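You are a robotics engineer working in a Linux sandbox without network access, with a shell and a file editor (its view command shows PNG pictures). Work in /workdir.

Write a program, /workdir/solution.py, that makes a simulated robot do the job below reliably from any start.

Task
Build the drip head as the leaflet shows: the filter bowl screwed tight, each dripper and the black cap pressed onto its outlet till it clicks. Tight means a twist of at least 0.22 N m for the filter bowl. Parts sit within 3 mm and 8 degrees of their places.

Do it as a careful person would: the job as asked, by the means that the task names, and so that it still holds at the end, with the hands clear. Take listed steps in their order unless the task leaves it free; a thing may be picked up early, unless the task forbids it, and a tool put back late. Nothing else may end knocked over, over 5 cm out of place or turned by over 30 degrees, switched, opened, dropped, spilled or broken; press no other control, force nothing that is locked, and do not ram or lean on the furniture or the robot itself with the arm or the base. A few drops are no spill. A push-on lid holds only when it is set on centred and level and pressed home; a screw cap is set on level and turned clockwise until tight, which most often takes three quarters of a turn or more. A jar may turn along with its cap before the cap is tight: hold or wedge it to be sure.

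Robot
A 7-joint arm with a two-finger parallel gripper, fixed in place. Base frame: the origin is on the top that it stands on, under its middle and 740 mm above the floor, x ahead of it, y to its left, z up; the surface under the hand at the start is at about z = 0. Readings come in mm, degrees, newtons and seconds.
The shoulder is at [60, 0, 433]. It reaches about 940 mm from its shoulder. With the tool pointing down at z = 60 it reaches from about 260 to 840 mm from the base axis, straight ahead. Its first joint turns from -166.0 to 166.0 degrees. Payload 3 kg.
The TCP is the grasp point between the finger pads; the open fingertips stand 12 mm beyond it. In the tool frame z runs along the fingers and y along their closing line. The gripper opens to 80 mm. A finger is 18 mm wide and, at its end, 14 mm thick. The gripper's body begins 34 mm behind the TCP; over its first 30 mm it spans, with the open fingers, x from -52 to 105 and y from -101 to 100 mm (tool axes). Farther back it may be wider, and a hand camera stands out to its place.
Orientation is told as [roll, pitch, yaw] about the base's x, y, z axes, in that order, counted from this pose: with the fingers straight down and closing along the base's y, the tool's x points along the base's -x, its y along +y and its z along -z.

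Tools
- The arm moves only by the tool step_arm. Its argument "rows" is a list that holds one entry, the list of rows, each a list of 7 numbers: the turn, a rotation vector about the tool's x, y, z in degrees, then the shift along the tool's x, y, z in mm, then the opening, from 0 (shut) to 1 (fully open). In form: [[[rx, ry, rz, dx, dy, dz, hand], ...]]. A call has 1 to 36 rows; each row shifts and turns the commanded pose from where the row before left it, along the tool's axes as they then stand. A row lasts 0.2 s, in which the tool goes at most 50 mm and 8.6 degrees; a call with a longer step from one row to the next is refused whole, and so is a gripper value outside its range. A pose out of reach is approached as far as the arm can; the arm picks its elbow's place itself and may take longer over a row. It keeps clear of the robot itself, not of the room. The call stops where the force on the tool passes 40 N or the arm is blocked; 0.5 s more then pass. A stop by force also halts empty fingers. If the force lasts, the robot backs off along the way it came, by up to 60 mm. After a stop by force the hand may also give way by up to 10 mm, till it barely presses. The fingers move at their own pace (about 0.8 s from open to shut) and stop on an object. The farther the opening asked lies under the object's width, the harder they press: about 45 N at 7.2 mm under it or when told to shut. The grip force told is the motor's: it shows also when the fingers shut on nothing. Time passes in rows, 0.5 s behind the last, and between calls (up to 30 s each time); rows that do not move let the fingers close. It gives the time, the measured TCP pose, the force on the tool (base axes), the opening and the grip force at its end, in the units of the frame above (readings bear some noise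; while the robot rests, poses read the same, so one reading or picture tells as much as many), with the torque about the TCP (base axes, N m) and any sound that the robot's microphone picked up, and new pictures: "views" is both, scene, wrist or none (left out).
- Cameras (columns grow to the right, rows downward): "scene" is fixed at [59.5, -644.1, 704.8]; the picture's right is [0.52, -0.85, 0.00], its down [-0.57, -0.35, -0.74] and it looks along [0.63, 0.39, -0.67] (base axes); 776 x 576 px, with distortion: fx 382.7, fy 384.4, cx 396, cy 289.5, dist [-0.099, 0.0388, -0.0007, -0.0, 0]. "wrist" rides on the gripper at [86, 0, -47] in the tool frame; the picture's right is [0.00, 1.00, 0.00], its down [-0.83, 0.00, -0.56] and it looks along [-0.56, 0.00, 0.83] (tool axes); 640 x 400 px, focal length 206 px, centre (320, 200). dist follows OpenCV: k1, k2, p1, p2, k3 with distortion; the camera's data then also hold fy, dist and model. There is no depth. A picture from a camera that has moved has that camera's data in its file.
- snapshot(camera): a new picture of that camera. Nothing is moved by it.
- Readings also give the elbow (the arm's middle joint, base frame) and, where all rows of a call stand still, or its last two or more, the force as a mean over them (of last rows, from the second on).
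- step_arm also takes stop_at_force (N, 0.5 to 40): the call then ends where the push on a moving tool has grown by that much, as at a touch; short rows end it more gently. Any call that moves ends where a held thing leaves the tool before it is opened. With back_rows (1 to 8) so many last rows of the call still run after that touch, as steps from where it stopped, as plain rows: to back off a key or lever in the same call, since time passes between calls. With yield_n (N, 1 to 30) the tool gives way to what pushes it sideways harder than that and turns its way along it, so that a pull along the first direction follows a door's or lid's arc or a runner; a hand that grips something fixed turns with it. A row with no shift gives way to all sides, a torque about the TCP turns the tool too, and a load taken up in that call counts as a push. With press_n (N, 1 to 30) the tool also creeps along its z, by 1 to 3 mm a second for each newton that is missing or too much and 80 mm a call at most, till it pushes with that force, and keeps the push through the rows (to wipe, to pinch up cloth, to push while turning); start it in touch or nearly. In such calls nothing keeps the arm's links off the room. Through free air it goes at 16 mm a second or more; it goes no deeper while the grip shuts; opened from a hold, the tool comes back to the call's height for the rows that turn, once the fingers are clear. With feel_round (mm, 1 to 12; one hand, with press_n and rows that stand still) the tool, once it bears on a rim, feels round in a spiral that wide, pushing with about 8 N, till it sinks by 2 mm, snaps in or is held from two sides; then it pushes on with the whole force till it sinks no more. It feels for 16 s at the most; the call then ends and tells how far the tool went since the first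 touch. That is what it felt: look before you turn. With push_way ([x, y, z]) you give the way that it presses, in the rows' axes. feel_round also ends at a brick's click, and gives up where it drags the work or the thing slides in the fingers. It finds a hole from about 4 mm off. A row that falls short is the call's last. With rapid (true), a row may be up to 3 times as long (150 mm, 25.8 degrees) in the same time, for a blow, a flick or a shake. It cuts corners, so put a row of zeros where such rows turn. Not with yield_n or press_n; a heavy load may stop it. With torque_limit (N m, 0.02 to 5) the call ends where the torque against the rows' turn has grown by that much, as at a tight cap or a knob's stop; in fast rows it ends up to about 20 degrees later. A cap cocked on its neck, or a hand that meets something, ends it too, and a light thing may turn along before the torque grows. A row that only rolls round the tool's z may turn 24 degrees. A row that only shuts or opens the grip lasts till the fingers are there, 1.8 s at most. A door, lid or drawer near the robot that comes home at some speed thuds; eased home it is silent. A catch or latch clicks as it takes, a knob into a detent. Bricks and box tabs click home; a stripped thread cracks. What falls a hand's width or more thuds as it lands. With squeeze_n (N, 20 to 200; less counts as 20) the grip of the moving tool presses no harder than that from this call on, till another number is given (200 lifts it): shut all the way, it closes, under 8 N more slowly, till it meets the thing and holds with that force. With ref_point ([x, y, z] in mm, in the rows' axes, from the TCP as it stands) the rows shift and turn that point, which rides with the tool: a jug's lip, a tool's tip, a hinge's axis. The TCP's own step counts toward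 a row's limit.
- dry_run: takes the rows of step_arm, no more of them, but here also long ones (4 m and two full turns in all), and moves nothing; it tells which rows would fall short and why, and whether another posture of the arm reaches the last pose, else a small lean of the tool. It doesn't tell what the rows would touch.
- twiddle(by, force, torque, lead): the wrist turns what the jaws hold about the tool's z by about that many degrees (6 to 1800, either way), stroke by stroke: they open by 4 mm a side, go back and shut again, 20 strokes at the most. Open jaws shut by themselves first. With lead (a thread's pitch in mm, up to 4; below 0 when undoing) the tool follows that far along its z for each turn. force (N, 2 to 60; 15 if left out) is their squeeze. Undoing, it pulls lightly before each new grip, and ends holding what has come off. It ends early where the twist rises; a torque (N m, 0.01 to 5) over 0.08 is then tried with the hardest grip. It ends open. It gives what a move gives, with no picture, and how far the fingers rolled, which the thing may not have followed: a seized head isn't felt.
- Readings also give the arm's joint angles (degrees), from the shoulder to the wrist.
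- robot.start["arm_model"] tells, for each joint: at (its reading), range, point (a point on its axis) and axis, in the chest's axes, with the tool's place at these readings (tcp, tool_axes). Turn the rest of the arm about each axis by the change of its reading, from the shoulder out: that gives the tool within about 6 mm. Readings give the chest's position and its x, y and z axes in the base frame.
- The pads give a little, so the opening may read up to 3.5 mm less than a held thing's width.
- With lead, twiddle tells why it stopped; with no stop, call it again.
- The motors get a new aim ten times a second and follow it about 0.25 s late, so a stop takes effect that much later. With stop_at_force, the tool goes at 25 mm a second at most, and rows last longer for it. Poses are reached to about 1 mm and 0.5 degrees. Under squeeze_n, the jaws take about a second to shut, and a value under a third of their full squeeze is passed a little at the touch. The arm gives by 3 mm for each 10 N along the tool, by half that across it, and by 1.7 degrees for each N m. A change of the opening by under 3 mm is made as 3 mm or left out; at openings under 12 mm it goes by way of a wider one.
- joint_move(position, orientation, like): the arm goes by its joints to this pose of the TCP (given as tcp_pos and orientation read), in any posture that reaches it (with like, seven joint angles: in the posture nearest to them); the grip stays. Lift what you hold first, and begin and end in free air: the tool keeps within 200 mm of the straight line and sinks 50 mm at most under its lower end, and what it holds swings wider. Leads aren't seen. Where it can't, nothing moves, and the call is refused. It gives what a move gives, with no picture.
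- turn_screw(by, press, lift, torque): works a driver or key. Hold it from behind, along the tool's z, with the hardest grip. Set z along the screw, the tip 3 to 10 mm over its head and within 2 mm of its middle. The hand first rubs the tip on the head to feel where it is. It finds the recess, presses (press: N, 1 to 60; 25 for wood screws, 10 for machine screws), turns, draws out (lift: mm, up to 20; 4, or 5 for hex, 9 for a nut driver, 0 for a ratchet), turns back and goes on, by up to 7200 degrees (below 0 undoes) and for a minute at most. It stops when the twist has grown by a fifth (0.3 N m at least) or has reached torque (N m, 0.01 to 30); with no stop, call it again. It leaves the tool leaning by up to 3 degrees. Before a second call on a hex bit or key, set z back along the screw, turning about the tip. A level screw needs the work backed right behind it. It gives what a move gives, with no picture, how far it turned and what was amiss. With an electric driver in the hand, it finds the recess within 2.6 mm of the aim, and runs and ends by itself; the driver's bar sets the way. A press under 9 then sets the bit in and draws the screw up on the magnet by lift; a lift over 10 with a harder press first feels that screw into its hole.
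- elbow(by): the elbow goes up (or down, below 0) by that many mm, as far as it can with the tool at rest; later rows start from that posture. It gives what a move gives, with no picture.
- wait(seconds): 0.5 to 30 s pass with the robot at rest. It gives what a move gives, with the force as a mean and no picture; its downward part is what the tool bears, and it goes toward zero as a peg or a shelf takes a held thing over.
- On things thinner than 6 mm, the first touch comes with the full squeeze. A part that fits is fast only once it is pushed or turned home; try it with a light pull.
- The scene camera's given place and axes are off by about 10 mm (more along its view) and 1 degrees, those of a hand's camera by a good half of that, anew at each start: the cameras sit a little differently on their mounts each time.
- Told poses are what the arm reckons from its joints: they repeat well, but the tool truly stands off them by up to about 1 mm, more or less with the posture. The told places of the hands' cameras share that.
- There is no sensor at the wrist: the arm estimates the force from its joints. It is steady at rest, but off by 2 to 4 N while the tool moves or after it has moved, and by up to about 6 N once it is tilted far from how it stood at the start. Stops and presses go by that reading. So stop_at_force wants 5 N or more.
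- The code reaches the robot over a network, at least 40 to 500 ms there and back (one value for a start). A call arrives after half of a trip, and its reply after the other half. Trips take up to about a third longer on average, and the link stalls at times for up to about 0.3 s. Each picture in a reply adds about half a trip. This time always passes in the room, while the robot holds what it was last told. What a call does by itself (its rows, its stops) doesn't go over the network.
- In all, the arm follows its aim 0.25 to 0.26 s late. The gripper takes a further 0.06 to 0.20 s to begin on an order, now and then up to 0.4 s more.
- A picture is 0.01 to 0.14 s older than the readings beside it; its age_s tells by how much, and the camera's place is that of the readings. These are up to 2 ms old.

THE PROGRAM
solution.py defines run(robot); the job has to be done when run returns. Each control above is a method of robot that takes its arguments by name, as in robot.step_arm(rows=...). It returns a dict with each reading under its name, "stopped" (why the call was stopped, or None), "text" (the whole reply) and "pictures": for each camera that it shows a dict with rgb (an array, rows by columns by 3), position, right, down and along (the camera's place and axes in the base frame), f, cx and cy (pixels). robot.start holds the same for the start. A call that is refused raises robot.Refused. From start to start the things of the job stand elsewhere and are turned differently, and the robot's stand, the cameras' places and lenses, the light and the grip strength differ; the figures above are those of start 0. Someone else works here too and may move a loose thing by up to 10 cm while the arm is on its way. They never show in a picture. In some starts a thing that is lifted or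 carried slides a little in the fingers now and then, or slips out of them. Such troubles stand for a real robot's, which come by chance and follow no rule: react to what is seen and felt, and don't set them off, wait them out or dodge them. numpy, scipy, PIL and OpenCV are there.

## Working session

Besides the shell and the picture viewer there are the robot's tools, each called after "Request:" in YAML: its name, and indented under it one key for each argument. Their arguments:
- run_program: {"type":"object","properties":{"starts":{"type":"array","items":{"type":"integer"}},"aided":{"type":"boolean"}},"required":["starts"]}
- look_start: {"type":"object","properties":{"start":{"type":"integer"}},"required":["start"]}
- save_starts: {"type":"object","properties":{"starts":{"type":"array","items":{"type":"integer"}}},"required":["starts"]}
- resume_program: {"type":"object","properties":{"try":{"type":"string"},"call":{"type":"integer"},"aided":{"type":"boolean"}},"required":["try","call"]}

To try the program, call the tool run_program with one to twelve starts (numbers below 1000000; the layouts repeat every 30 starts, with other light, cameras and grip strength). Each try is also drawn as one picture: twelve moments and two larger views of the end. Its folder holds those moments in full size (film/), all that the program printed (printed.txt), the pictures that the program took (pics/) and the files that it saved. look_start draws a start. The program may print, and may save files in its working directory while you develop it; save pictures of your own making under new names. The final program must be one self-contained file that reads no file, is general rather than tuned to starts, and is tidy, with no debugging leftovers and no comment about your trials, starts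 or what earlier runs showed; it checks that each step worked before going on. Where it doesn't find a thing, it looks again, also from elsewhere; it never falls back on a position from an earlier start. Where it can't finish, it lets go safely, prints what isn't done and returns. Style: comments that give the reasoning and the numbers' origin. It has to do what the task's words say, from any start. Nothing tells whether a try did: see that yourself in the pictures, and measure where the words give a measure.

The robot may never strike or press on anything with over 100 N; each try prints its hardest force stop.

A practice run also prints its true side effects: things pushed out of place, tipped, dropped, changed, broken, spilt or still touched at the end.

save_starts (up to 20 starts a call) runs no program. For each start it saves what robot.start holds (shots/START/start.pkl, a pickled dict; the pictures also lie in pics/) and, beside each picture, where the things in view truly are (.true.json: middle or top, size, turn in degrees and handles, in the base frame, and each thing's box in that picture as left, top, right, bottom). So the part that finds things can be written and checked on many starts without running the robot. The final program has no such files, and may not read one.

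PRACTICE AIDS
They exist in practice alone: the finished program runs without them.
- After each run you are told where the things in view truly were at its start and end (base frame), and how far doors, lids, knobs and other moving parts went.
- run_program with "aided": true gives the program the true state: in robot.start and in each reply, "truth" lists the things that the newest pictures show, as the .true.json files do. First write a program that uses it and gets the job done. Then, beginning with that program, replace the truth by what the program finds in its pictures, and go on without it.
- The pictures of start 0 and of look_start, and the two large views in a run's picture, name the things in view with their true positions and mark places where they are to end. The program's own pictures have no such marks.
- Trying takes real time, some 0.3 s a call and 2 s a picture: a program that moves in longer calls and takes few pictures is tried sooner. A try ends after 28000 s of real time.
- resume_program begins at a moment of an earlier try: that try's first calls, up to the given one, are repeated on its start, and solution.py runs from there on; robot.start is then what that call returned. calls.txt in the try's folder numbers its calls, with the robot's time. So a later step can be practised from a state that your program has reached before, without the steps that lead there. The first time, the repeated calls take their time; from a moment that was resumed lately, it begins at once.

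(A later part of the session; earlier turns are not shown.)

```bash
cd /workdir && ls && ls src dev runs && wc -l src/*.py && cat src/a_head.py src/b_vision.py
```

```text
dev
pics
runs
shots
solution.py
src
start0
dev:
P6.pkl
a.png
b.png
base.py
build.py
col.py
common.py
dbg.py
e1.py
e2.py
e3.py
e4.py
e5.py
e6.py
fitdims.py
layouts.txt
load.py
m_scene0.jpg
m_scene1.jpg
m_scene2.jpg
m_scene3.jpg
m_scene4.jpg
m_wrist0.jpg
m_wrist1.jpg
m_wrist2.jpg
m_wrist3.jpg
m_wrist4.jpg
mont.py
pics.py
s1.txt
s2.txt
sim.py
st.py
state.py
t1.py
t10.py
t11.py
t12.py
t2.py
t3.py
t4.py
t5.py
t6.py
t7.py
t8.py
t9.py
tab.py
up.py

runs:
002_start1
004_start10
005_start6
006_start6
007_start6
008_start0
008_start1
008_start11
008_start12
008_start13
008_start2
008_start3
008_start4
008_start5
008_start7
008_start8
008_start9
009_start0
009_start10
009_start5
010_start2
010_start5
010_start6
011_start2
012_start2
013_start2
014_start2
015_start2
016_start2
017_start2
018_start2
019_start2
020_start2
021_start2
022_start2
023_start2
024_start2
025_start2
026_start2
027_start2
028_start2
029_start2

src:
a_head.py
b_vision.py
c_parts.py
d_world.py
e_plan.py
f_arm.py
g_job.py
  174 src/a_head.py
  339 src/b_vision.py
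  175 src/c_parts.py
  233 src/d_world.py
  337 src/e_plan.py
   78 src/f_arm.py
  203 src/g_job.py
 1539 total
"""Builds the drip head shown on its leaflet, with the hand camera as the only eye.

1. Find the manifold from above, and calibrate the hand camera on it from several sides.
2. Read from the leaflet which colour goes on which outlet.
3. Fit gasket, screen, bowl and the six outlet parts in the leaflet's order. A part that lies on its
   side is first stood up on a free spot: taken with the hand tilted one way, set down tilted the other.

Every grasp, set-down and path is chosen among many candidates by checking a model of the whole arm
against a model of the bench. Lengths are in mm, angles in degrees, forces in N. The sizes of the
things were measured by fitting their outlines in calibrated pictures, those of the hand by touch.
"""
import itertools
from dataclasses import dataclass

import cv2
import numpy as np
from scipy import ndimage
from scipy.spatial.transform import Rotation

UP = np.array([0.0, 0.0, 1.0])

# The manifold in its own frame: origin on the bench under the neck, x along the outlets, y to the leaflet.
PLATE = ((-65, -35, 0), (295, 35, 6))
BAR = ((0, -15, 0), (286, 15, 36))
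INLET = ((-62, -9, 6), (-30, 9, 31))
BOLTS = [(x, y) for x in (-55, 285) for y in (-25, 25)]
DECK = 36.0                                     # top of the bar and of the shoulder round the neck
SHOULDER_R = 31.0
NECK_R, NECK_BORE, NECK_TOP = 22.0, 16.6, 49.5
PEG_R, PEG_TOP = 8.4, 48.0
OUTLETS = 75.0 + 38.0 * np.arange(6)
BARB_R, BARB_TOP = 3.4, 47.3
SIGN_BOARD = ((145, 320, 0), (900, 345, 403))   # stands on the same bench, behind the leaflets
LABEL_Y, LABEL_Z, LABEL_HALF = -25.7, 6.5, 8.0

# A leaflet is a sheet that leans back on a card stand.
SHEET_HALF, SHEET_LENGTH, SHEET_LEAN, STAND_DEPTH = 210.0, 304.0, 30.0, 193.0

# A part is a stack of cylinders (radius, from, to), counted from the face that meets the manifold.
DRIPPER = ((10.0, 0.0, 20.0), (2.9, 20.0, 29.0))
SHAPES = {
    "gasket": ((28.0, 0.0, 4.0),),
    "screen": ((13.0, 0.0, 62.0),),
    "bowl": ((27.8, 0.0, 24.0), (25.0, 24.0, 66.0), (22.5, 66.0, 70.0)),
    "black": ((10.0, 0.0, 20.0),),
    "blue": DRIPPER, "red": DRIPPER, "yellow": DRIPPER, "green": DRIPPER,
}
KIT = {"bowl": 1, "gasket": 1, "blue": 1, "green": 1, "red": 2, "yellow": 1, "screen": 1, "black": 1}
GASKET_BORE, SCREEN_BORE = 23.0, 9.0
REST_TOP = 10.0                                 # the gasket waits on two wooden rails this high,
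RAILS = [((-35, y - 4, 0), (35, y + 4, REST_TOP)) for y in (-18, 18)] + [((-5, -14, 0), (5, 14, 5))]

# Hue (middle, half width) and least saturation. The wood has hue 37 and saturation 0.3 to 0.45.
WOOD = (1.16, 1.02, 0.82)                       # its red, green and blue when the paper is white
COLOURS = {
    "red": (1, 14, 0.50), "gasket": (19, 11, 0.55), "yellow": (49, 9, 0.60),
    "green": (125, 35, 0.30), "bowl": (182, 20, 0.35), "blue": (224, 18, 0.45),
}

# The hand camera's nominal place and axes (right, down, along) in the tool frame.
CAMERA_PLACE = np.array([86.3, 0.0, -46.7])
CAMERA_AXES = np.array([[0, 1, 0], [-0.827, 0, -0.5622], [-0.5622, 0, 0.827]]).T
FINGERTIP = 12.5


class Trouble(Exception):
    """A step did not work out; the caller looks again and tries anew."""


# ---------------------------------------------------------------------------------------------- geometry

def unit(v):
    return v / (np.linalg.norm(v, axis=-1, keepdims=True) + 1e-12)


def wrap(angle):
    return (angle + 180.0) % 360.0 - 180.0


def heading(angle):
    a = np.radians(angle)
    return np.stack([np.cos(a), np.sin(a), np.zeros_like(a)], axis=-1)


def bearing(v):
    return np.degrees(np.arctan2(v[..., 1], v[..., 0]))


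def grid(*ranges):
    return np.array(list(itertools.product(*ranges)), float).reshape(-1, len(ranges))


def tool_axes(pose):
    """Axes of poses [x, y, z, yaw, tilt]. The camera looks towards `yaw`; `tilt` turns the hand about
    the fingers' closing line, and above 0 it raises the camera and leans the wrist towards `yaw`."""
    pose = np.asarray(pose, float)
    ahead, tilt = heading(pose[..., 3]), np.radians(pose[..., 4])[..., None]
    x = -ahead * np.cos(tilt) + UP * np.sin(tilt)
    z = -ahead * np.sin(tilt) - UP * np.cos(tilt)
    return np.stack([x, np.cross(z, x), z], axis=-1)


def raised(pose, by):
    return pose + np.array([0, 0, by, 0, 0])


class Frame:
    """A level frame on the bench."""

    def __init__(self, x, y, yaw, z=0.0):
        self.origin, self.yaw = np.array([x, y, z], float), float(yaw)
        self.axes = np.column_stack([heading(self.yaw), heading(self.yaw + 90.0), UP])

    def to_base(self, points):
        return np.asarray(points, float) @ self.axes.T + self.origin

    def to_local(self, points):
        return (points - self.origin) @ self.axes


@dataclass(eq=False)
class Part:
    kind: str
    foot: np.ndarray        # middle of the face that meets the manifold
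    axis: np.ndarray        # points up once the part is fitted
    match: float = 1.0      # how well the picture agreed with the shape, 0 to 1
    clarity: float = 0.0    # how well that picture could tell, 0 to 1

    @property
    def shape(self):
        return SHAPES[self.kind]

    @property
    def middle(self):
        return self.foot + self.axis * self.grip_length / 2

    @property
    def grip_length(self):
        """Length of the thick stretch, without a dripper's nozzle."""
        return max(top for radius, _, top in self.shape if radius > 5)

    @property
    def upright(self):
        return self.axis[2] > 0.95

    def rims(self, count=20):
        """Points round both ends of each cylinder."""
        ring = circle(self.axis, count)
        return [np.vstack([self.foot + self.axis * h + ring * radius for h in ends])
                for radius, *ends in self.shape]


def circle(axis, count):
    first = unit(np.cross(axis, [0.6, 0.64, 0.48]))
    a = np.arange(count)[:, None] * 2 * np.pi / count
    return np.cos(a) * first + np.sin(a) * np.cross(axis, first)


def box_corners(low, high):
    return grid(*zip(low, high))


def finger_blocks(gap):
    """Corners of each finger's tip and of its slanting shank, in the tool frame."""
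    tip = box_corners((-9, 0, -9), (9, 14, FINGERTIP))
    shank = np.vstack([grid((-9, 9), (4, 16), (-9,)), grid((-10.5, 10.5), (0, 27), (-42,))])
    return [(block + [0, gap / 2, 0]) * [1, side, 1] for side in (-1, 1) for block in (tip, shank)]


def sheet_points(leaflet, across, up):
    """Points of a leaflet's face. Its frame has x along the sheet's foot and y to the back."""
    lean = np.radians(SHEET_LEAN)
    across, up = np.broadcast_arrays(np.asarray(across, float), np.asarray(up, float))
    return leaflet.to_base(np.stack([across, up * np.sin(lean), 2 + up * np.cos(lean)], axis=-1))


# ------------------------------------------------------------------------------------------------ vision

def ramp(value, middle, width):
    return np.clip((value - middle) / width + 0.5, 0, 1)


class Lens:
    """What is learnt about the hand camera: the error of its mount and its colour cast."""

    def __init__(self):
        self.mount = np.zeros(6)    # turn (degrees) and shift, in the camera's axes
        self.gains = np.ones(3)


class View:
    """One picture of the hand camera, with the colour maps made from it."""

    def __init__(self, picture, gap, lens):
        told = np.column_stack([picture["right"], picture["down"], picture["along"]])
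        self.told_axes = Rotation.from_matrix(told).as_matrix()
        self.told_place = np.array(picture["position"], float)
        self.tool_axes = self.told_axes @ CAMERA_AXES.T
        self.tcp = self.told_place - self.tool_axes @ CAMERA_PLACE
        self.focal = picture["f"]
        self.centre = np.array([picture["cx"], picture["cy"]]) - 0.5
        self.raw, self.gap, self.lens = picture["rgb"], gap, lens
        self.size = self.raw.shape[:2]
        self.develop()

    def develop(self):
        """Applies what is known about the lens by now."""
        self.set_mount(self.lens.mount)
        self.rgb = cv2.GaussianBlur(self.raw.astype(np.float32), (0, 0), 0.7) * np.float32(self.lens.gains)
        self.hue, _, self.value = cv2.split(cv2.cvtColor(self.rgb, cv2.COLOR_RGB2HSV))
        self.chroma = self.value - self.rgb.min(axis=2)
        self.saturation = self.chroma / (self.value + 6)    # the 6 keeps grain in the dark from counting
        self.light = self.rgb.mean(axis=2)
        self.warmth = self.rgb[..., 0] - self.rgb[..., 2]
        self.maps = {}

    def set_mount(self, mount):
        self.axes = self.told_axes @ Rotation.from_rotvec(mount[:3], degrees=True).as_matrix()
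        self.place = self.told_place + self.told_axes @ mount[3:]

    def project(self, points):
        local = (points - self.place) @ self.axes
        return local[..., :2] / np.maximum(local[..., 2:], 1.0) * self.focal + self.centre

    def at_height(self, pixel, z):
        """Where a pixel's ray meets the level z; None if it looks over the horizon."""
        ray = self.axes @ np.append((np.asarray(pixel) - self.centre) / self.focal, 1.0)
        return self.place + ray * (z - self.place[2]) / ray[2] if ray[2] < -0.1 else None

    def sample(self, image, pixels, outside=0.0):
        return ndimage.map_coordinates(image, [pixels[..., 1], pixels[..., 0]], order=1, cval=outside)

    def paint(self, solids, grow=0):
        """Mask of convex solids, each given by its corners."""
        mask = np.zeros(self.size, np.uint8)
        for corners in solids:
            ahead = (corners - self.place) @ self.axes[:, 2] > 5
            if ahead.sum() > 2:
                hull = cv2.convexHull(np.int32(np.round(self.project(corners[ahead]) * 8)))
                cv2.fillConvexPoly(mask, hull, 1, shift=3)
        return cv2.dilate(mask, np.ones((2 * grow + 1,) * 2, np.uint8)) > 0

    def fingers(self, grow=4):
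        """Mask of the fingers, and of the palm along the picture's lower edge."""
        mask = self.paint([block @ self.tool_axes.T + self.tcp for block in finger_blocks(self.gap)], grow)
        mask[-20:] = True
        return mask

    def likeness(self, kind):
        """How much each pixel looks like `kind`, 0 to 1."""
        if kind not in self.maps:
            if kind in COLOURS:
                hue, width, least = COLOURS[kind]
                like = ramp(-abs(wrap(self.hue - hue)), -width, 6) * ramp(self.saturation, least, 0.16)
            elif kind == "wood":
                like = (ramp(-abs(self.hue - 36), -16, 6) * ramp(self.saturation, 0.15, 0.08)
                        * ramp(-self.saturation, -0.58, 0.08))
            elif kind == "paper":
                like = ramp(-self.saturation, -0.13, 0.08) * ramp(self.light, 75, 60)
            else:
                # The sides of cap and screen mirror the wood's colour, but are darker or paler than it.
                wood = self.likeness("wood") + 1e-3
                shade, tint = (image * cv2.blur(wood, (131, 131)) / (cv2.blur(wood * image, (131, 131)) + 1e-6)
                               for image in (self.light, self.warmth / (self.value + 15)))
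                if kind == "black":
                    like = np.maximum(ramp(-tint, -0.5, 0.2) * ramp(-shade, -0.95, 0.2), ramp(-shade, -0.45, 0.14))
                else:
                    like = np.maximum(ramp(-tint, -0.7, 0.2), ramp(-shade, -0.62, 0.16))
                like *= ramp(-tint, -1.1, 0.2) * ramp(self.warmth / (self.value + 15), -0.24, 0.08)
            self.maps[kind] = like.astype(np.float32)
        return self.maps[kind]


def edge_line(start, end, count, outward):
    """An edge is rows of [point, tangent, a direction that leads out of the thing]."""
    start, end = np.array(start, float), np.array(end, float)
    points = np.linspace(start, end, count + 2)[1:-1]
    return np.hstack([points, np.tile([*unit(end - start), *outward], (count, 1))])


def edge_ring(centre, axis, radius, count):
    ring = circle(axis, count)
    return np.hstack([centre + ring * radius, np.cross(axis, ring), ring])


def cylinder_outline(foot, axis, cylinder, eye, count):
    """The edges of a cylinder that make its silhouette as seen from `eye`."""
    radius, low, high = cylinder
    edges = []
    for height, face in ((low, -axis), (high, axis)):
        rim = edge_ring(foot + axis * height, axis, radius, count)
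        sight = eye - rim[:, :3]
        rim = rim[((sight * rim[:, 6:]).sum(axis=1) > 0) != (sight @ face > 0)]
        rim[:, 6:] += face
        edges.append(rim)
    across = eye - foot - axis * ((eye - foot) @ axis)
    cosine = radius / max(np.linalg.norm(across), 1e-6)
    if cosine < 1:
        for side in (-1, 1):
            normal = unit(across) * cosine + side * np.cross(axis, unit(across)) * np.sqrt(1 - cosine ** 2)
            line = foot + normal * radius
            edges.append(edge_line(line + axis * low, line + axis * high, count // 3, normal))
    return np.vstack(edges)


def find_edges(view, image, edges, reach, least, hidden):
    """Seeks each edge point across its edge, up to `reach` pixels, where `image` falls going outward.
    Returns which were found, their normals in the picture and the pixels where they were found."""
    pixels = view.project(edges[:, :3])
    tangent = view.project(edges[:, :3] + 0.1 * edges[:, 3:6]) - pixels
    outward = view.project(edges[:, :3] + 0.1 * edges[:, 6:]) - pixels
    normal = unit(tangent[:, ::-1] * [1, -1])
    normal *= np.sign((normal * outward).sum(axis=1))[:, None]
    steps = np.arange(-reach - 1, reach + 1.01, 0.25)
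    profile = view.sample(image, pixels[:, None] + normal[:, None] * steps[:, None], np.nan)
    fall, steps = np.nan_to_num(profile[:, :-8] - profile[:, 8:]), steps[4:-4]
    best = np.argmax(fall * np.exp(-0.5 * (steps / reach) ** 2), axis=1)
    peak = fall[np.arange(len(best)), best]
    weight = np.maximum(fall - 0.6 * peak[:, None], 0) * (abs(steps - steps[best][:, None]) < 2.1)
    targets = pixels + normal * ((weight * steps).sum(axis=1) / (weight.sum(axis=1) + 1e-9))[:, None]
    found = (peak > least) & (best > 0) & (best < len(steps) - 1)
    found &= (view.sample(hidden.astype(np.float32), pixels, 1.0) < 0.5)
    return found, normal, targets


def settle(values, misfit, prior, spread, scale):
    """One robust Gauss-Newton round: `misfit(values)` gives pixels, of which `scale` still count as good."""
    errors = misfit(values)
    slopes = np.column_stack([(misfit(values + 1e-3 * e) - errors) / 1e-3 for e in np.eye(len(values))])
    stiffness = np.diag(1.0 / np.square(spread))
    step = np.zeros(len(values))
    for _ in range(8):
        weight = 1 / (1 + ((errors + slopes @ step) / scale) ** 2)
        step = -np.linalg.solve(slopes.T @ (slopes * weight[:, None]) + stiffness,
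                                slopes.T @ (weight * errors) + stiffness @ (values - prior))
    return values + step, errors + slopes @ step


def moved_edges(edges, frame):
    return np.hstack([frame.to_base(edges[:, :3]), edges[:, 3:6] @ frame.axes.T, edges[:, 6:] @ frame.axes.T])


def manifold_edges(view, frame, rough):
    """The manifold's edges that the camera can see, in its own frame, each with the map that shows it."""
    eye = frame.to_local(view.place)
    (x0, y0, _), (x1, y1, top) = PLATE
    plate = []
    for start, end, outward in (((x0, y0), (x1, y0), (0, -1, 0)), ((x0, y1), (x1, y1), (0, 1, 0)),
                                ((x0, y0), (x0, y1), (-1, 0, 0)), ((x1, y0), (x1, y1), (1, 0, 0))):
        z = 0 if (eye - [*start, 0]) @ outward > 0 else top     # the near side shows its foot
        plate.append(edge_line((*start, z), (*end, z), 24 if outward[1] else 10, outward))
    brass = [cylinder_outline(np.array([x, 0, 0]), UP, (BARB_R, DECK, BARB_TOP), eye, 10) for x in OUTLETS]
    groups = [(np.vstack(plate), -view.warmth), (np.vstack(brass), view.warmth)]
    if not rough:
        bright = [edge_ring(UP * PEG_TOP, UP, PEG_R, 20)]
        for x, angle in itertools.product(OUTLETS, range(0, 360, 90)):
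            out, along = heading(angle) * LABEL_HALF, heading(angle + 90) * LABEL_HALF
            middle = np.array([x, LABEL_Y, LABEL_Z]) + out
            bright.append(edge_line(middle - along, middle + along, 3, unit(out)))
        groups += [(np.vstack(bright), view.light), (edge_ring(UP * NECK_TOP, UP, NECK_BORE, 28), -view.light)]
    for edges, image in groups:
        x, y, z = np.moveaxis(edges[:, None, :3] + unit(eye - edges[:, :3])[:, None]
                              * np.arange(3.0, 70.0, 3.0)[:, None], -1, 0)
        covered = (abs(y) < BAR[1][1]) & (x > INLET[0][0]) & (x < BAR[1][0]) & (z < DECK - 1)
        covered |= (np.hypot(x, y) < SHOULDER_R) & (z < DECK) | (np.hypot(x, y) < NECK_R) & (z < NECK_TOP - 3)
        yield edges[~covered.any(axis=1)], image


def fit_manifold(views, frame, reaches, calibrate, hidden=None):
    """Fits the manifold's place to the views and, with `calibrate`, the camera's mount along with it.
    Returns the frame and the number of edge points that agree with it to a pixel."""
    lens = views[0].lens
    values = np.array([*frame.origin[:2], frame.yaw, frame.origin[2], *lens.mount])
    if calibrate:   # the spreads are the stated errors of the mount and of the arm's reckoning
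        prior, spread = np.array([*values[:3], *np.zeros(7)]), [50, 50, 10, 0.3, 0.6, 0.6, 0.6, 8, 8, 8]
    else:
        prior, spread = values.copy(), [20, 20, 2, 0.3, *[1e-4] * 6]
    for reach in reaches:
        matches = []
        for view in views:
            view.set_mount(values[4:])
            mask = view.fingers() if hidden is None else view.fingers() | hidden
            for edges, image in manifold_edges(view, Frame(*values[:4]), rough=reach > 5):
                found, normal, target = find_edges(view, image, moved_edges(edges, Frame(*values[:4])),
                                                   reach, 7, mask)
                matches.append((view, edges[found, :3], normal[found], target[found]))

        def misfit(trial):
            for each in views:
                each.set_mount(trial[4:])
            place = Frame(*trial[:4])
            return np.concatenate([((seen.project(place.to_base(points)) - pixels) * normals).sum(axis=1)
                                   for seen, points, normals, pixels in matches])

        values, errors = settle(values, misfit, prior, spread, 0.25 * reach)
    if calibrate:
        lens.mount = values[4:]
    for view in views:
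        view.set_mount(lens.mount)
    return Frame(*values[:4]), int((abs(errors) < 1).sum())


def find_manifold(view):
    """Seeks a grey strip of the plate's size with wood on both sides. Things at its ends blur
    its length, so the edges are fitted from several shifts and both ways round. Returns as fit_manifold."""
    cell, cells = 4.0, 280
    steps = (np.arange(cells) - cells / 2) * cell
    across, along = np.meshgrid(steps, steps)
    best_score, best = 0.0, None
    wood = view.likeness("wood")
    grey = ramp(-view.warmth / (view.value + 6), -0.08, 0.1) * (view.saturation < 0.35) * ~view.fingers(15)
    maps = [view.sample(image, view.project(np.dstack([along + view.place[0], across + view.place[1],
                                                       0 * along + 12]))) for image in (grey, wood)]
    for angle in np.arange(0.0, 180.0, 2.0):
        turn = cv2.getRotationMatrix2D((cells / 2, cells / 2), -angle, 1.0)
        strip, bench = (cv2.warpAffine(np.float32(image), turn, (cells, cells)) for image in maps)
        strip, flank, end = cv2.blur(strip, (15, 89)), cv2.blur(bench, (3, 89)), cv2.blur(bench, (15, 3))
        score = (strip ** 2 * np.roll(flank, 12, axis=1) * np.roll(flank, -12, axis=1)
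                 * (1 + np.roll(end, 49, axis=0) + np.roll(end, -49, axis=0)) / 3)
        row, column = np.unravel_index(np.argmax(score), score.shape)
        if score[row, column] > best_score:
            best_score = score[row, column]
            middle = view.place * [1, 1, 0] + heading(angle) * steps[row] + heading(angle + 90) * steps[column]
            best = middle, angle
    if best_score < 0.2:
        return None, 0
    middle, angle = best
    frames = [Frame(*(middle - heading(yaw) * ((PLATE[0][0] + PLATE[1][0]) / 2 + shift))[:2], yaw)
              for yaw in (angle, angle + 180) for shift in range(-45, 46, 15)]
    return max((fit_manifold([view], frame, (6, 4, 3, 2), False) for frame in frames), key=lambda fit: fit[1])


def sheet_edges():
    """The foot and the two sides of a sheet, in its leaflet's frame."""
    level = Frame(0, 0, 0)
    left, right, top_left, top_right = sheet_points(level, [-SHEET_HALF, SHEET_HALF] * 2,
                                                    [0, 0, SHEET_LENGTH, SHEET_LENGTH])
    return np.vstack([edge_line(left, right, 24, unit(left - top_left)),
                      edge_line(left, top_left, 12, (-1, 0, 0)), edge_line(right, top_right, 12, (1, 0, 0))])


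def find_leaflets(views, manifold):
    """The leaflets that stand in the row behind the manifold; its own, the nearest, comes first."""
    edges = sheet_edges()
    inner, outer = edges[:, :3] - 5 * edges[:, 6:], edges[:, :3] + 7 * edges[:, 6:]
    places = grid(np.arange(-150, 850, 10), np.arange(30, 220, 7), (0,))
    votes = []
    for turn in np.arange(-27.0, 28.0, 3.0):
        axes = Frame(0, 0, manifold.yaw + turn).axes
        origins = manifold.to_base(places)[:, None]
        steps = []
        for view in views:
            paper = np.where(view.fingers(), np.nan, view.likeness("paper") * view.light)
            paper = np.pad(paper, 1, constant_values=np.nan)
            sides = [np.int32(view.project(origins + points @ axes.T) + 1.5) for points in (inner, outer)]
            within, beyond = (paper[np.clip(p[..., 1], 0, paper.shape[0] - 1), np.clip(p[..., 0], 0, paper.shape[1] - 1)]
                              for p in sides)
            steps.append(np.clip(np.nan_to_num(within - beyond) / 60, -0.3, 1))
        score = np.max(steps, axis=0).mean(axis=1) * 0.5 + np.mean(steps, axis=(0, 2)) * 0.5
        votes += [(score[i], origins[i, 0], manifold.yaw + turn) for i in np.flatnonzero(score > 0.3)]
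    leaflets = []
    for _, origin, yaw in sorted(votes, key=lambda vote: -vote[0]):
        if all(np.linalg.norm(origin - other.origin) > 1.8 * SHEET_HALF for other in leaflets):
            leaflets.append(fit_leaflet(views, Frame(*origin[:2], yaw), (5, 4, 3, 2))[0])
    centre = manifold.to_base([OUTLETS[1], 0, 0])
    return sorted(leaflets, key=lambda leaflet: np.linalg.norm(leaflet.origin - centre))


def fit_leaflet(views, leaflet, reaches):
    """Returns the leaflet's refined frame and the number of edge points that agree with it."""
    edges = sheet_edges()
    values = prior = np.array([*leaflet.origin[:2], leaflet.yaw])
    for reach in reaches:
        matches = [(view, *find_edges(view, view.likeness("paper") * view.light, moved_edges(edges, Frame(*values)),
                                      reach, 15, view.fingers())) for view in views]

        def misfit(trial):
            points = Frame(*trial).to_base(edges[:, :3])
            return np.concatenate([((view.project(points) - target) * normal).sum(axis=1)[found]
                                   for view, found, normal, target in matches])

        values, errors = settle(values, misfit, prior, [30, 30, 5], 0.3 * reach)
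    return Frame(*values), int((abs(errors) < 1.5).sum())


def paper_gains(view, leaflet):
    """Colour gains that make the blank paper of the first panel and the last two neutral."""
    spots = np.vstack([grid(range(-190, -110, 10), range(155, 185, 10)), grid(range(20, 190, 10), range(20, 50, 10))])
    pixels = view.project(sheet_points(leaflet, *spots.T))
    pixels = pixels[view.sample(view.fingers().astype(np.float32), pixels, 1.0) < 0.5]
    paper = np.median([view.sample(np.float32(view.raw[..., c]), pixels) for c in range(3)], axis=1)
    return np.clip(paper.mean() / paper, 0.8, 1.25)


def read_leaflet(view, leaflet):
    """The kinds for the outlets 1 to 6, or None. Panels 5 and 6, the left half of the lower row, each show
    three parts over their outlets, from left to right; a part is drawn about 12 mm wide there."""
    across, up = np.meshgrid(np.arange(-200.0, 0.0, 0.5), np.arange(56.0, 100.0, 0.5))
    pixels = view.project(sheet_points(leaflet, across, up))
    if view.sample(view.fingers().astype(np.float32), pixels, 1.0).max() > 0.5:
        return None
    red, green, blue = (view.sample(view.rgb[..., c], pixels) for c in range(3))
    darkest = np.minimum(np.minimum(red, green), blue)
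    ink = darkest < 0.5 * np.percentile(darkest, 80, axis=0)
    ink = ndimage.binary_opening(ndimage.binary_closing(ink, iterations=2), np.ones((11, 11)))
    labels, count = ndimage.label(ink)
    order = []
    for label in sorted(range(1, count + 1), key=lambda i: across[labels == i].mean()):
        colour = np.float32([np.median(channel[labels == label]) for channel in (red, green, blue)])
        hue, saturation, _ = cv2.cvtColor(colour[None, None], cv2.COLOR_RGB2HSV)[0, 0]
        tinted = min(("red", "yellow", "green", "blue"), key=lambda kind: abs(wrap(hue - COLOURS[kind][0])))
        order.append(tinted if saturation > 0.3 else "black")
    return order if len(order) == len(OUTLETS) else None
```

```bash
cd /workdir && cat src/c_parts.py src/d_world.py
```

```text
def resting(kind, place, axis, floor=0.0):
    """The part with its middle over `place` and its lowest point on `floor`."""
    part = Part(kind, np.zeros(3), np.asarray(axis, float))
    lowest = min(h * axis[2] - radius * np.hypot(*axis[:2]) for radius, *ends in part.shape for h in ends)
    part.foot = np.array([*(place[:2] - part.middle[:2]), floor - lowest])
    return part


def lying_axis(kind, angle):
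    """The bowl lies on its collar and on its closed end, which is 3 degrees lower."""
    return unit(heading(angle) - UP * (0.052 if kind == "bowl" else 0.0))


def stances(kind, place, step):
    """The ways in which a part can rest at a place."""
    if kind == "gasket":
        return [resting(kind, place, UP, REST_TOP), resting(kind, place, UP)]
    turns = np.arange(0.0, 180.0 if len(SHAPES[kind]) == 1 else 360.0, step)
    axes = [UP, -UP] if kind == "bowl" else [UP]
    return [resting(kind, place, axis) for axis in axes + [lying_axis(kind, angle) for angle in turns]]


def silhouette(view, part, border):
    """The part's mask in a patch of the picture, a rim round it, and the patch's top left pixel."""
    outlines = [view.project(points) for points in part.rims()]
    corner = np.floor(np.vstack(outlines).min(axis=0)).astype(int) - border
    size = np.minimum(np.ceil(np.vstack(outlines).max(axis=0)).astype(int) + border - corner, 500)
    fine = np.zeros(size[::-1] * 3, np.uint8)

    def fill(outline, value):
        cv2.fillConvexPoly(fine, cv2.convexHull(np.int32((outline - corner) * 3 + 1.5)), value)

    for outline in outlines:
        fill(outline, 255)
    if part.kind == "gasket":
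        fill(view.project(part.middle + circle(part.axis, 24) * (GASKET_BORE - 0.5)), 0)
    mask = cv2.resize(fine, tuple(size), interpolation=cv2.INTER_AREA).astype(np.float32) / 255
    disc = cv2.getStructuringElement(cv2.MORPH_ELLIPSE, (2 * border - 1,) * 2)
    return mask, cv2.dilate(mask, disc) - mask, corner


def patch(image, corner, size, outside=0.0):
    return cv2.warpAffine(image, np.float32([[1, 0, -corner[0]], [0, 1, -corner[1]]]), tuple(size[::-1]),
                          flags=cv2.INTER_NEAREST, borderValue=outside)


def pixels_per_mm(view, point):
    return view.focal / max((point - view.place) @ view.axes[:, 2], 30.0)


def agreement(view, part, like, known):
    """Overlap over union of the silhouette and the likeness where that is `known`, and the share known."""
    mask, rim, corner = silhouette(view, part, int(3 + 5 * pixels_per_mm(view, part.middle)))
    like, known = patch(like, corner, mask.shape), patch(known, corner, mask.shape)
    overlap = (np.minimum(mask, like) * known).sum()
    union = (np.maximum(mask, like * (mask + rim)) * known).sum()
    return overlap / (union + 1e-6), (mask * known).sum() / (mask.sum() + 1e-6)


def slide(view, part, evidence, radius):
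    """Slides the part over the bench, up to `radius`, to where its silhouette gathers most evidence."""
    scale = pixels_per_mm(view, part.middle)
    mask, _, corner = silhouette(view, part, 2)
    reach = int(radius * scale) + 2
    gain = cv2.matchTemplate(patch(evidence, corner - reach, np.add(mask.shape, 2 * reach)), mask, cv2.TM_CCORR)
    near_best = gain >= gain.max() - 0.02 * abs(gain.max())
    row, column = np.unravel_index(np.argmax(gain), gain.shape)
    labels = ndimage.label(near_best)[0]
    shift = np.array(ndimage.center_of_mass(labels == labels[row, column]))[::-1] - reach
    place = view.at_height(view.project(part.middle) + shift, part.middle[2])
    return part if place is None else Part(part.kind, part.foot + place - part.middle, part.axis)


def contrast(view, part):
    """A map that is linear in the colours, high on the part and zero on wood in any shade."""
    if part.kind == "black":
        return -view.light - view.warmth
    if part.kind == "screen":
        return -view.warmth
    mask, _, corner = silhouette(view, part, 2)
    weight = mask * patch(view.likeness(part.kind), corner, mask.shape)
    colour = (patch(view.rgb, corner, mask.shape) * weight[..., None]).sum(axis=(0, 1))
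    wood = unit(np.array(WOOD))
    return view.rgb @ np.float32(unit(colour - wood * (colour @ wood)))


def part_edges(view, part):
    """The part's edges as the camera sees them, each with the map that shows it."""
    image = contrast(view, part)
    outlines = [cylinder_outline(part.foot, part.axis, cylinder, view.place, 36 if cylinder[0] > 5 else 12)
                for cylinder in part.shape]
    hulls = [cv2.convexHull(np.float32(view.project(points))) for points in part.rims()]
    for index, edges in enumerate(outlines):
        outer = [all(cv2.pointPolygonTest(hull, tuple(pixel), True) < -1 for hull in hulls[:index] + hulls[index + 1:])
                 for pixel in view.project(edges[:, :3])]
        yield edges[outer], image
    if part.kind == "gasket":       # of its bore the near side shows the upper rim, the far side the lower
        rims = [edge_ring(part.foot + part.axis * h, part.axis, GASKET_BORE, 36) * np.repeat([1, 1, -1], 3)
                for h in (0.0, part.grip_length)]
        facing = ((view.place - rims[0][:, :3]) * rims[0][:, 6:]).sum(axis=1) > 0
        yield np.where(facing[:, None], *rims), image
    if part.kind == "screen" and part.upright:
        yield edge_ring(part.foot + part.axis * part.grip_length, part.axis, SCREEN_BORE, 36), -view.light


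def refine(view, part, moved, spread, hidden, reaches=(3, 2, 1.5)):
    """Fits the part's edges; `moved(part, values)` displaces it, by about `spread` at most.
    Returns the part and the share of its edge points that agree."""
    values = np.zeros(len(spread))
    for reach in reaches:
        now = moved(part, values)
        matches = [(edges, *find_edges(view, image, edges, reach, 6, hidden)) for edges, image in part_edges(view, now)]
        points, found, normals, pixels = (np.concatenate(column) for column in zip(*matches))

        def misfit(trial):
            then = moved(part, trial)
            turn = Rotation.from_rotvec(np.cross(now.axis, then.axis))
            placed = turn.apply(points[:, :3] - now.foot) + then.foot
            return ((view.project(placed) - pixels) * normals).sum(axis=1)[found]

        values, errors = settle(values, misfit, 0 * values, spread, 0.4 * reach)
    return moved(part, values), (abs(errors) < 1.2).sum() / len(found)


def shifted_on_bench(part, values):
    axis = Rotation.from_rotvec(UP * values[2], degrees=True).apply(part.axis)
    return Part(part.kind, part.middle + [*values[:2], 0] - axis * part.grip_length / 2, axis)


def fit_part(view, kind, place, backdrop, hidden):
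    """The best stance of a part near `place`, or None. Pixels of the `backdrop`, the known things that may
    be before or behind the part, count only if they have the part's own colour."""
    like = view.likeness(kind)
    known = np.float32(~hidden & (~backdrop | (like > 0.5) & (kind in COLOURS)))
    evidence = (2 * like - 1) * known
    trials = [slide(view, part, evidence, 8 + part.grip_length / 3) for part in stances(kind, place, 15.0)]
    trials.sort(key=lambda part: -agreement(view, part, like, known)[0])
    best = None
    for part in trials[:3]:
        part, _ = refine(view, slide(view, part, evidence, 3), shifted_on_bench, [3, 3, 10], known < 0.5)
        part.match, share = agreement(view, part, like, known)
        part.clarity = trust_in(view, part)
        if kind not in COLOURS and not part.upright:      # cap and screen lie only after a mishap
            part.match -= 0.1
        if share > 0.55 and (best is None or part.match > best.match):
            best = part
    return best


def seeds(view, kind, hidden):
    """Places on the bench where a patch of the kind's colour and of about its size is seen."""
    sample = stances(kind, np.zeros(3), 360.0)[0]
    _, _, stats, centres = cv2.connectedComponentsWithStats(np.uint8((view.likeness(kind) > 0.5) & ~hidden))
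    area = 700.0 if kind == "gasket" else 2 * sample.shape[0][0] * sample.grip_length
    for (*_, pixels), centre in zip(stats[1:], centres[1:]):
        place = view.at_height(centre, sample.middle[2]) if pixels > 15 else None
        if place is not None and 0.2 < pixels / pixels_per_mm(view, place) ** 2 / area < 5:
            yield place


def in_sight(view, part, hidden):
    return view.sample(np.float32(hidden), view.project(np.vstack(part.rims(8))), 1.0).mean() < 0.3


def trust_in(view, part):
    """How well a view can tell a part's stance, 0 to 1: best from close by and from steeply above."""
    sight = view.place - part.middle
    distance = np.linalg.norm(sight)
    return float(min(sight[2] / distance / 0.8, 1) * min(220 / distance, 1))


def trust(part):
    return part.match * part.clarity


# -------------------------------------------------------------------------------- models of arm and bench

SHOULDER = np.array([60.0, 0.0, 433.0])
UPPER_ARM, FOREARM, WRIST_OFFSET, HAND_LENGTH = 326.6, 392.8, 88.0, 207.0     # from start["arm_model"]
LAST_JOINT, WRIST_BACK = (-209.0, 119.0), -33.0                              # joint limits, likewise
PLENTY = 30.0           # more room than this is not told apart

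# The hand behind its fingers, as spheres [x, y, z, radius] in the tool frame.
HAND = np.vstack([grid((-20, 20), np.linspace(-90, 90, 11), (-47,), (12,)),                 # palm
                  grid((0,), np.linspace(-70, 70, 5), (-72, -120), (33,)),                  # body
                  grid((-43,), (-15, 15), (-53, -73), (11,)),                               # the camera's clamp
                  [(88, -5, -60, 17), (88, 5, -60, 17), (65, 0, -75, 11), (45, 0, -85, 11)],  # camera and stalk
                  [(0, 0, -125, 46), (0, 0, -165, 50), (0, 0, -HAND_LENGTH, 50), (0, 0, -240, 48)]])


def finger_spheres(gap):
    finger = np.vstack([grid((-9, 0, 9), (0, 14), (FINGERTIP, 2, -8), (0,)),
                        grid((-6, 6), (8, 15), (-19,), (4,)), grid((-6, 6), (8, 20), (-31,), (4,))])
    finger[:, 1] += gap / 2
    return np.vstack([finger, finger * [1, -1, 1, 1]])


def arm_spheres(poses, axes):
    """The forearm and wrist with the elbow at its highest, as centres and radii, and how far (mm, or
    degrees of the last joint) each pose is from being out of reach."""
    fingers = axes[..., 2]
    hand_end = poses[:, :3] - HAND_LENGTH * fingers
    left = unit(np.cross(UP, hand_end - SHOULDER))
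    hinge = left = unit(left - fingers * (left * fingers).sum(axis=1, keepdims=True))
    for _ in range(5):      # the wrist's hinge is square to both the fingers and the forearm
        offset = np.cross(fingers, hinge)
        wrist = hand_end - WRIST_OFFSET * offset
        span = np.linalg.norm(wrist - SHOULDER, axis=1, keepdims=True)
        line = (wrist - SHOULDER) / span
        along = np.minimum((UPPER_ARM ** 2 - FOREARM ** 2 + span ** 2) / (2 * span), UPPER_ARM)
        elbow = SHOULDER + line * along + unit(UP - line * line[:, 2:]) * np.sqrt(UPPER_ARM ** 2 - along ** 2)
        chord = unit(wrist - elbow)
        forearm = unit(chord - 0.215 * unit(UP - chord * chord[:, 2:]))     # its axis passes over the elbow
        square = np.cross(forearm, fingers)
        hinge = unit(square * np.sign((square * left).sum(axis=1, keepdims=True)) + 0.08 * left)
    upper = unit(elbow - SHOULDER)
    upper = unit(upper + 0.261 * unit(UP - upper * upper[:, 2:]))           # and so does the upper arm's
    across = unit(np.cross(UP, line))
    spheres = [(wrist, 55), (wrist + 82 * hinge, 52)] + [(elbow + side * across, 55) for side in (-55, 0, 55)]
    spheres += [(SHOULDER + out * upper, 60) for out in (160, 210, 260)]
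    spheres += [(wrist - back * forearm + 85 * hinge, 32) for back in (60, 110)]
    spheres += [(wrist - back * forearm + side * hinge, 56) for back, side in ((170, 40), (230, 0), (300, 0))]
    plain = bearing(hand_end - SHOULDER) - poses[:, 3]
    last = plain + wrap(np.degrees(np.arctan2((offset * axes[..., 1]).sum(axis=1),
                                              -(offset * axes[..., 0]).sum(axis=1))) - plain)
    bend = np.degrees(np.arctan2((offset * forearm).sum(axis=1), (fingers * forearm).sum(axis=1)))
    slack = np.min([UPPER_ARM + FOREARM - 4 - span[:, 0], bend - WRIST_BACK - 8,
                    last - LAST_JOINT[0] - 10, LAST_JOINT[1] - 10 - last], axis=0)
    return np.stack([centre for centre, _ in spheres], axis=1), np.array([r for _, r in spheres], float), slack


class Solid:
    """A box, or a cylinder along its own z, given by its middle, axes and half sizes."""

    def __init__(self, middle, axes, half, cylinder=False):
        self.middle, self.axes, self.half, self.cylinder = middle, axes, np.array(half, float), cylinder
        self.extent = abs(axes) @ self.half

    @classmethod
    def box(cls, frame, low, high):
        return cls(frame.to_base(np.add(low, high) / 2), frame.axes, np.subtract(high, low) / 2)

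    @classmethod
    def rod(cls, foot, axis, radius, low, high):
        axes = np.column_stack([*circle(axis, 4)[:2], axis])
        return cls(foot + axis * (low + high) / 2, axes, (radius, radius, (high - low) / 2), True)

    def corners(self):
        if self.cylinder:
            local = np.vstack([(circle(UP, 16) + end * UP) * self.half for end in (-1, 1)])
        else:
            local = box_corners(-self.half, self.half)
        return local @ self.axes.T + self.middle

    def distance(self, points):
        local = abs((points - self.middle) @ self.axes)
        if self.cylinder:
            beyond = np.stack([np.hypot(local[..., 0], local[..., 1]), local[..., 2]], axis=-1) - self.half[1:]
        else:
            beyond = local - self.half
        return np.linalg.norm(np.maximum(beyond, 0), axis=-1) + np.minimum(beyond.max(axis=-1), 0)


def part_solids(part):
    return [Solid.rod(part.foot, part.axis, *cylinder) for cylinder in part.shape]


def manifold_solids(frame):
    solids = [Solid.box(frame, *box) for box in (PLATE, BAR, INLET)]
    solids += [Solid.rod(frame.origin, UP, SHOULDER_R, 0, DECK), Solid.rod(frame.origin, UP, NECK_R, 0, NECK_TOP)]
    solids += [Solid.rod(frame.to_base([x, y, 0]), UP, 7.5, 0, 13) for x, y in BOLTS]
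    return solids + [Solid.rod(frame.to_base([x, 0, 0]), UP, BARB_R + 1, 0, BARB_TOP) for x in OUTLETS]


def leaflet_solids(leaflet):
    """The sheet, as the face of a leaning block, and the back of its stand."""
    axes = leaflet.axes @ Rotation.from_euler("x", -SHEET_LEAN, degrees=True).as_matrix()
    middle = sheet_points(leaflet, 0, SHEET_LENGTH / 2) + axes[:, 1] * 50
    return [Solid(middle, axes, (SHEET_HALF + 2, 52, SHEET_LENGTH / 2 + 2)),
            Solid.box(leaflet, (-SHEET_HALF, 110, 0), (SHEET_HALF, STAND_DEPTH, 150))]


def nearest(solids, points, radii=0.0, most=PLENTY):
    """Distance of spheres from the nearest solid, up to `most`."""
    flat, radii = points.reshape(-1, 3), np.broadcast_to(radii, points.shape[:-1]).ravel()
    result, reach = np.full(len(flat), most), radii + most
    x, y, z = np.ascontiguousarray(flat.T)
    for solid in solids:
        near = np.flatnonzero(abs(y - solid.middle[1]) < reach + solid.extent[1])
        near = near[(z[near] - solid.middle[2] < reach[near] + solid.extent[2])
                    & (abs(x[near] - solid.middle[0]) < reach[near] + solid.extent[0])]
        result[near] = np.minimum(result[near], solid.distance(flat[near]) - radii[near])
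    return result.reshape(points.shape[:-1])


class Bench:
    """What is known to stand on the bench."""

    CELL, LEVELS = 4.0, np.arange(2.0, 64.0, 6.0)

    def __init__(self, manifold, leaflets):
        self.manifold, self.leaflets = manifold, leaflets
        self.loose, self.fitted, self.clutter, self.rails = [], [], [], []
        x, y = np.meshgrid(np.arange(-320.0, 660.0, self.CELL), np.arange(-340.0, 130.0, self.CELL))
        self.cells, self.tally, self.outline = manifold.to_base(np.dstack([x, y, 0 * x])), 0, None

    def fixtures(self):
        return manifold_solids(self.manifold) + [solid for part in self.fitted for solid in part_solids(part)]

    def sheets(self):
        return [solid for leaflet in self.leaflets for solid in leaflet_solids(leaflet)]

    def obstacles(self, ignore=None):
        return (self.fixtures() + self.sheets() + self.clutter + self.rails + [Solid.box(self.manifold, *SIGN_BOARD)]
                + [solid for part in self.loose if part is not ignore for solid in part_solids(part)])

    def room(self, poses, gap, ignore=None, held=None):
        """For each pose the clearance of the fingers, that of the hand with the spheres `held` (tool frame),
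        that of the arm, and the slack of the reach. The arm's posture is known less well: its room counts half."""
        poses = np.atleast_2d(poses)
        axes = tool_axes(poses)
        centres, radii, slack = arm_spheres(poses, axes)
        room, able = np.tile(np.minimum(slack, PLENTY)[:, None], 4), slack > -20
        if able.any():
            solids = self.obstacles(ignore)
            hand = HAND if held is None else np.vstack([HAND, held])
            for column, spheres in enumerate((finger_spheres(gap), hand)):
                points = spheres[:, :3] @ axes[able].transpose(0, 2, 1) + poses[able, None, :3]
                room[able, column] = nearest(solids, points, spheres[:, 3]).min(axis=1)
            room[able, 2] = nearest(solids, centres[able], radii, 2 * PLENTY).min(axis=1) / 2 + 2
        return room

    def inside(self, points):
        """How far points lie inside the bench's edge."""
        return np.array([cv2.pointPolygonTest(self.outline, tuple(point[:2]), True) for point in np.atleast_2d(points)])

    def backdrop(self, view):
        """Mask of the manifold, the leaflets and the room beyond the bench."""
        mask = view.paint([solid.corners() for solid in self.fixtures() + self.sheets()], 2)
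        corners = np.column_stack([self.outline[:, 0], np.zeros(len(self.outline))])
        return mask | ~view.paint([np.linspace(corners, np.roll(corners, 1, axis=0), 30).reshape(-1, 3)])

    def votes(self, view, unknown, levels):
        """For points at these levels over the bench: does the view see bare wood through them, or something else?"""
        seen = view.sample(np.where(unknown, np.nan, view.likeness("wood")),
                           view.project(self.cells + UP * np.reshape(levels, (-1, 1, 1, 1))), np.nan)
        return np.array([seen > 0.5, seen <= 0.5], np.int16)

    def find_outline(self, views):
        bare, other = sum(self.votes(view, view.fingers(), 0.0) for view in views)[:, 0]
        labels = ndimage.label(ndimage.binary_opening((bare > 2 * other) & (bare > 1), iterations=2))[0]
        self.outline = cv2.convexHull(np.float32(self.cells[labels == np.bincount(labels[labels > 0]).argmax()][:, :2]))

    def carve(self, views):
        """Puts boxes round what is on the bench and is none of the parts: a point counts as taken unless bare
        wood has been seen through it."""
        for view in views:
            parts = view.paint([rim for part in self.loose for rim in part.rims()], 3)
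            self.tally = self.tally + self.votes(view, view.fingers() | self.backdrop(view) | parts, self.LEVELS)
        known = self.fixtures() + self.sheets() + [solid for part in self.loose for solid in part_solids(part)]
        self.tally[1][:, nearest(known, self.cells + UP * 6) < 12] = 0
        taken = (self.tally[1] > 2) & (self.tally[0] < 1.5)
        heights = np.logical_and.accumulate(taken).sum(axis=0) * (self.LEVELS[1] - self.LEVELS[0])
        labels, count = ndimage.label(ndimage.binary_opening(heights > 0, np.ones((3, 3))))
        self.clutter = []
        for blob in (labels == label for label in range(1, count + 1)):
            middle, size, angle = cv2.minAreaRect(np.float32(self.cells[blob][:, :2]))
            half = np.array(size) / 2 + self.CELL / 2
            self.clutter.append(Solid.box(Frame(*middle, angle), (*-half, 0), (*half, heights[blob].max() + 4)))

    def plausible(self, place):
        """Whether a loose part can lie there: on the bench near the manifold, and not inside something."""
        x = self.manifold.to_local(place)[0]
        return x < 540 and self.inside(place)[0] > -12 and nearest(self.fixtures() + self.sheets(), place[None])[0] > 1

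    def observe(self, view, held=None):
        """Brings the list of loose parts up to date with a view."""
        hidden = view.fingers() | view.paint(held.rims() if held else [], 4)
        covered, found = self.backdrop(view) | hidden, []
        for kind, count in KIT.items():
            count -= sum(part.kind == kind for part in self.fitted + ([held] if held else []))
            known = [part for part in self.loose if part.kind == kind]
            seen = self.search(view, kind, known, found, covered, hidden) if count else []
            for old in known:
                same = [part for part in seen if np.linalg.norm(part.middle - old.middle) < 18]
                if same and trust(old) > trust(same[0]) + 0.1 and np.linalg.norm(same[0].middle - old.middle) < 8:
                    seen[seen.index(same[0])] = old
                elif not same and not (in_sight(view, old, hidden) and trust_in(view, old) > 0.8 * old.clarity):
                    seen.append(old)
            # Of look-alikes only the best are kept; the others stay clutter.
            for part in sorted(seen, key=lambda part: -part.match - 0.2 * part.clarity)[:count]:
                found.append(part)
                covered = covered | view.paint(part.rims(), 1)
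        self.loose = found

    def search(self, view, kind, known, others, covered, hidden):
        seen = []
        places = [part.middle for part in known if in_sight(view, part, hidden)]
        for place in places + list(seeds(view, kind, hidden if kind in COLOURS else covered)):
            if (self.plausible(place) and np.linalg.norm(place - view.place) < 540
                    and all(np.linalg.norm(place - part.middle) > 12 for part in seen + others)):
                part = fit_part(view, kind, place, covered, hidden)
                if (part is not None and part.match > 0.55 and self.plausible(part.middle)
                        and all(np.linalg.norm(part.middle - other.middle) > 14 for other in seen + others)):
                    seen.append(part)
        return seen
```

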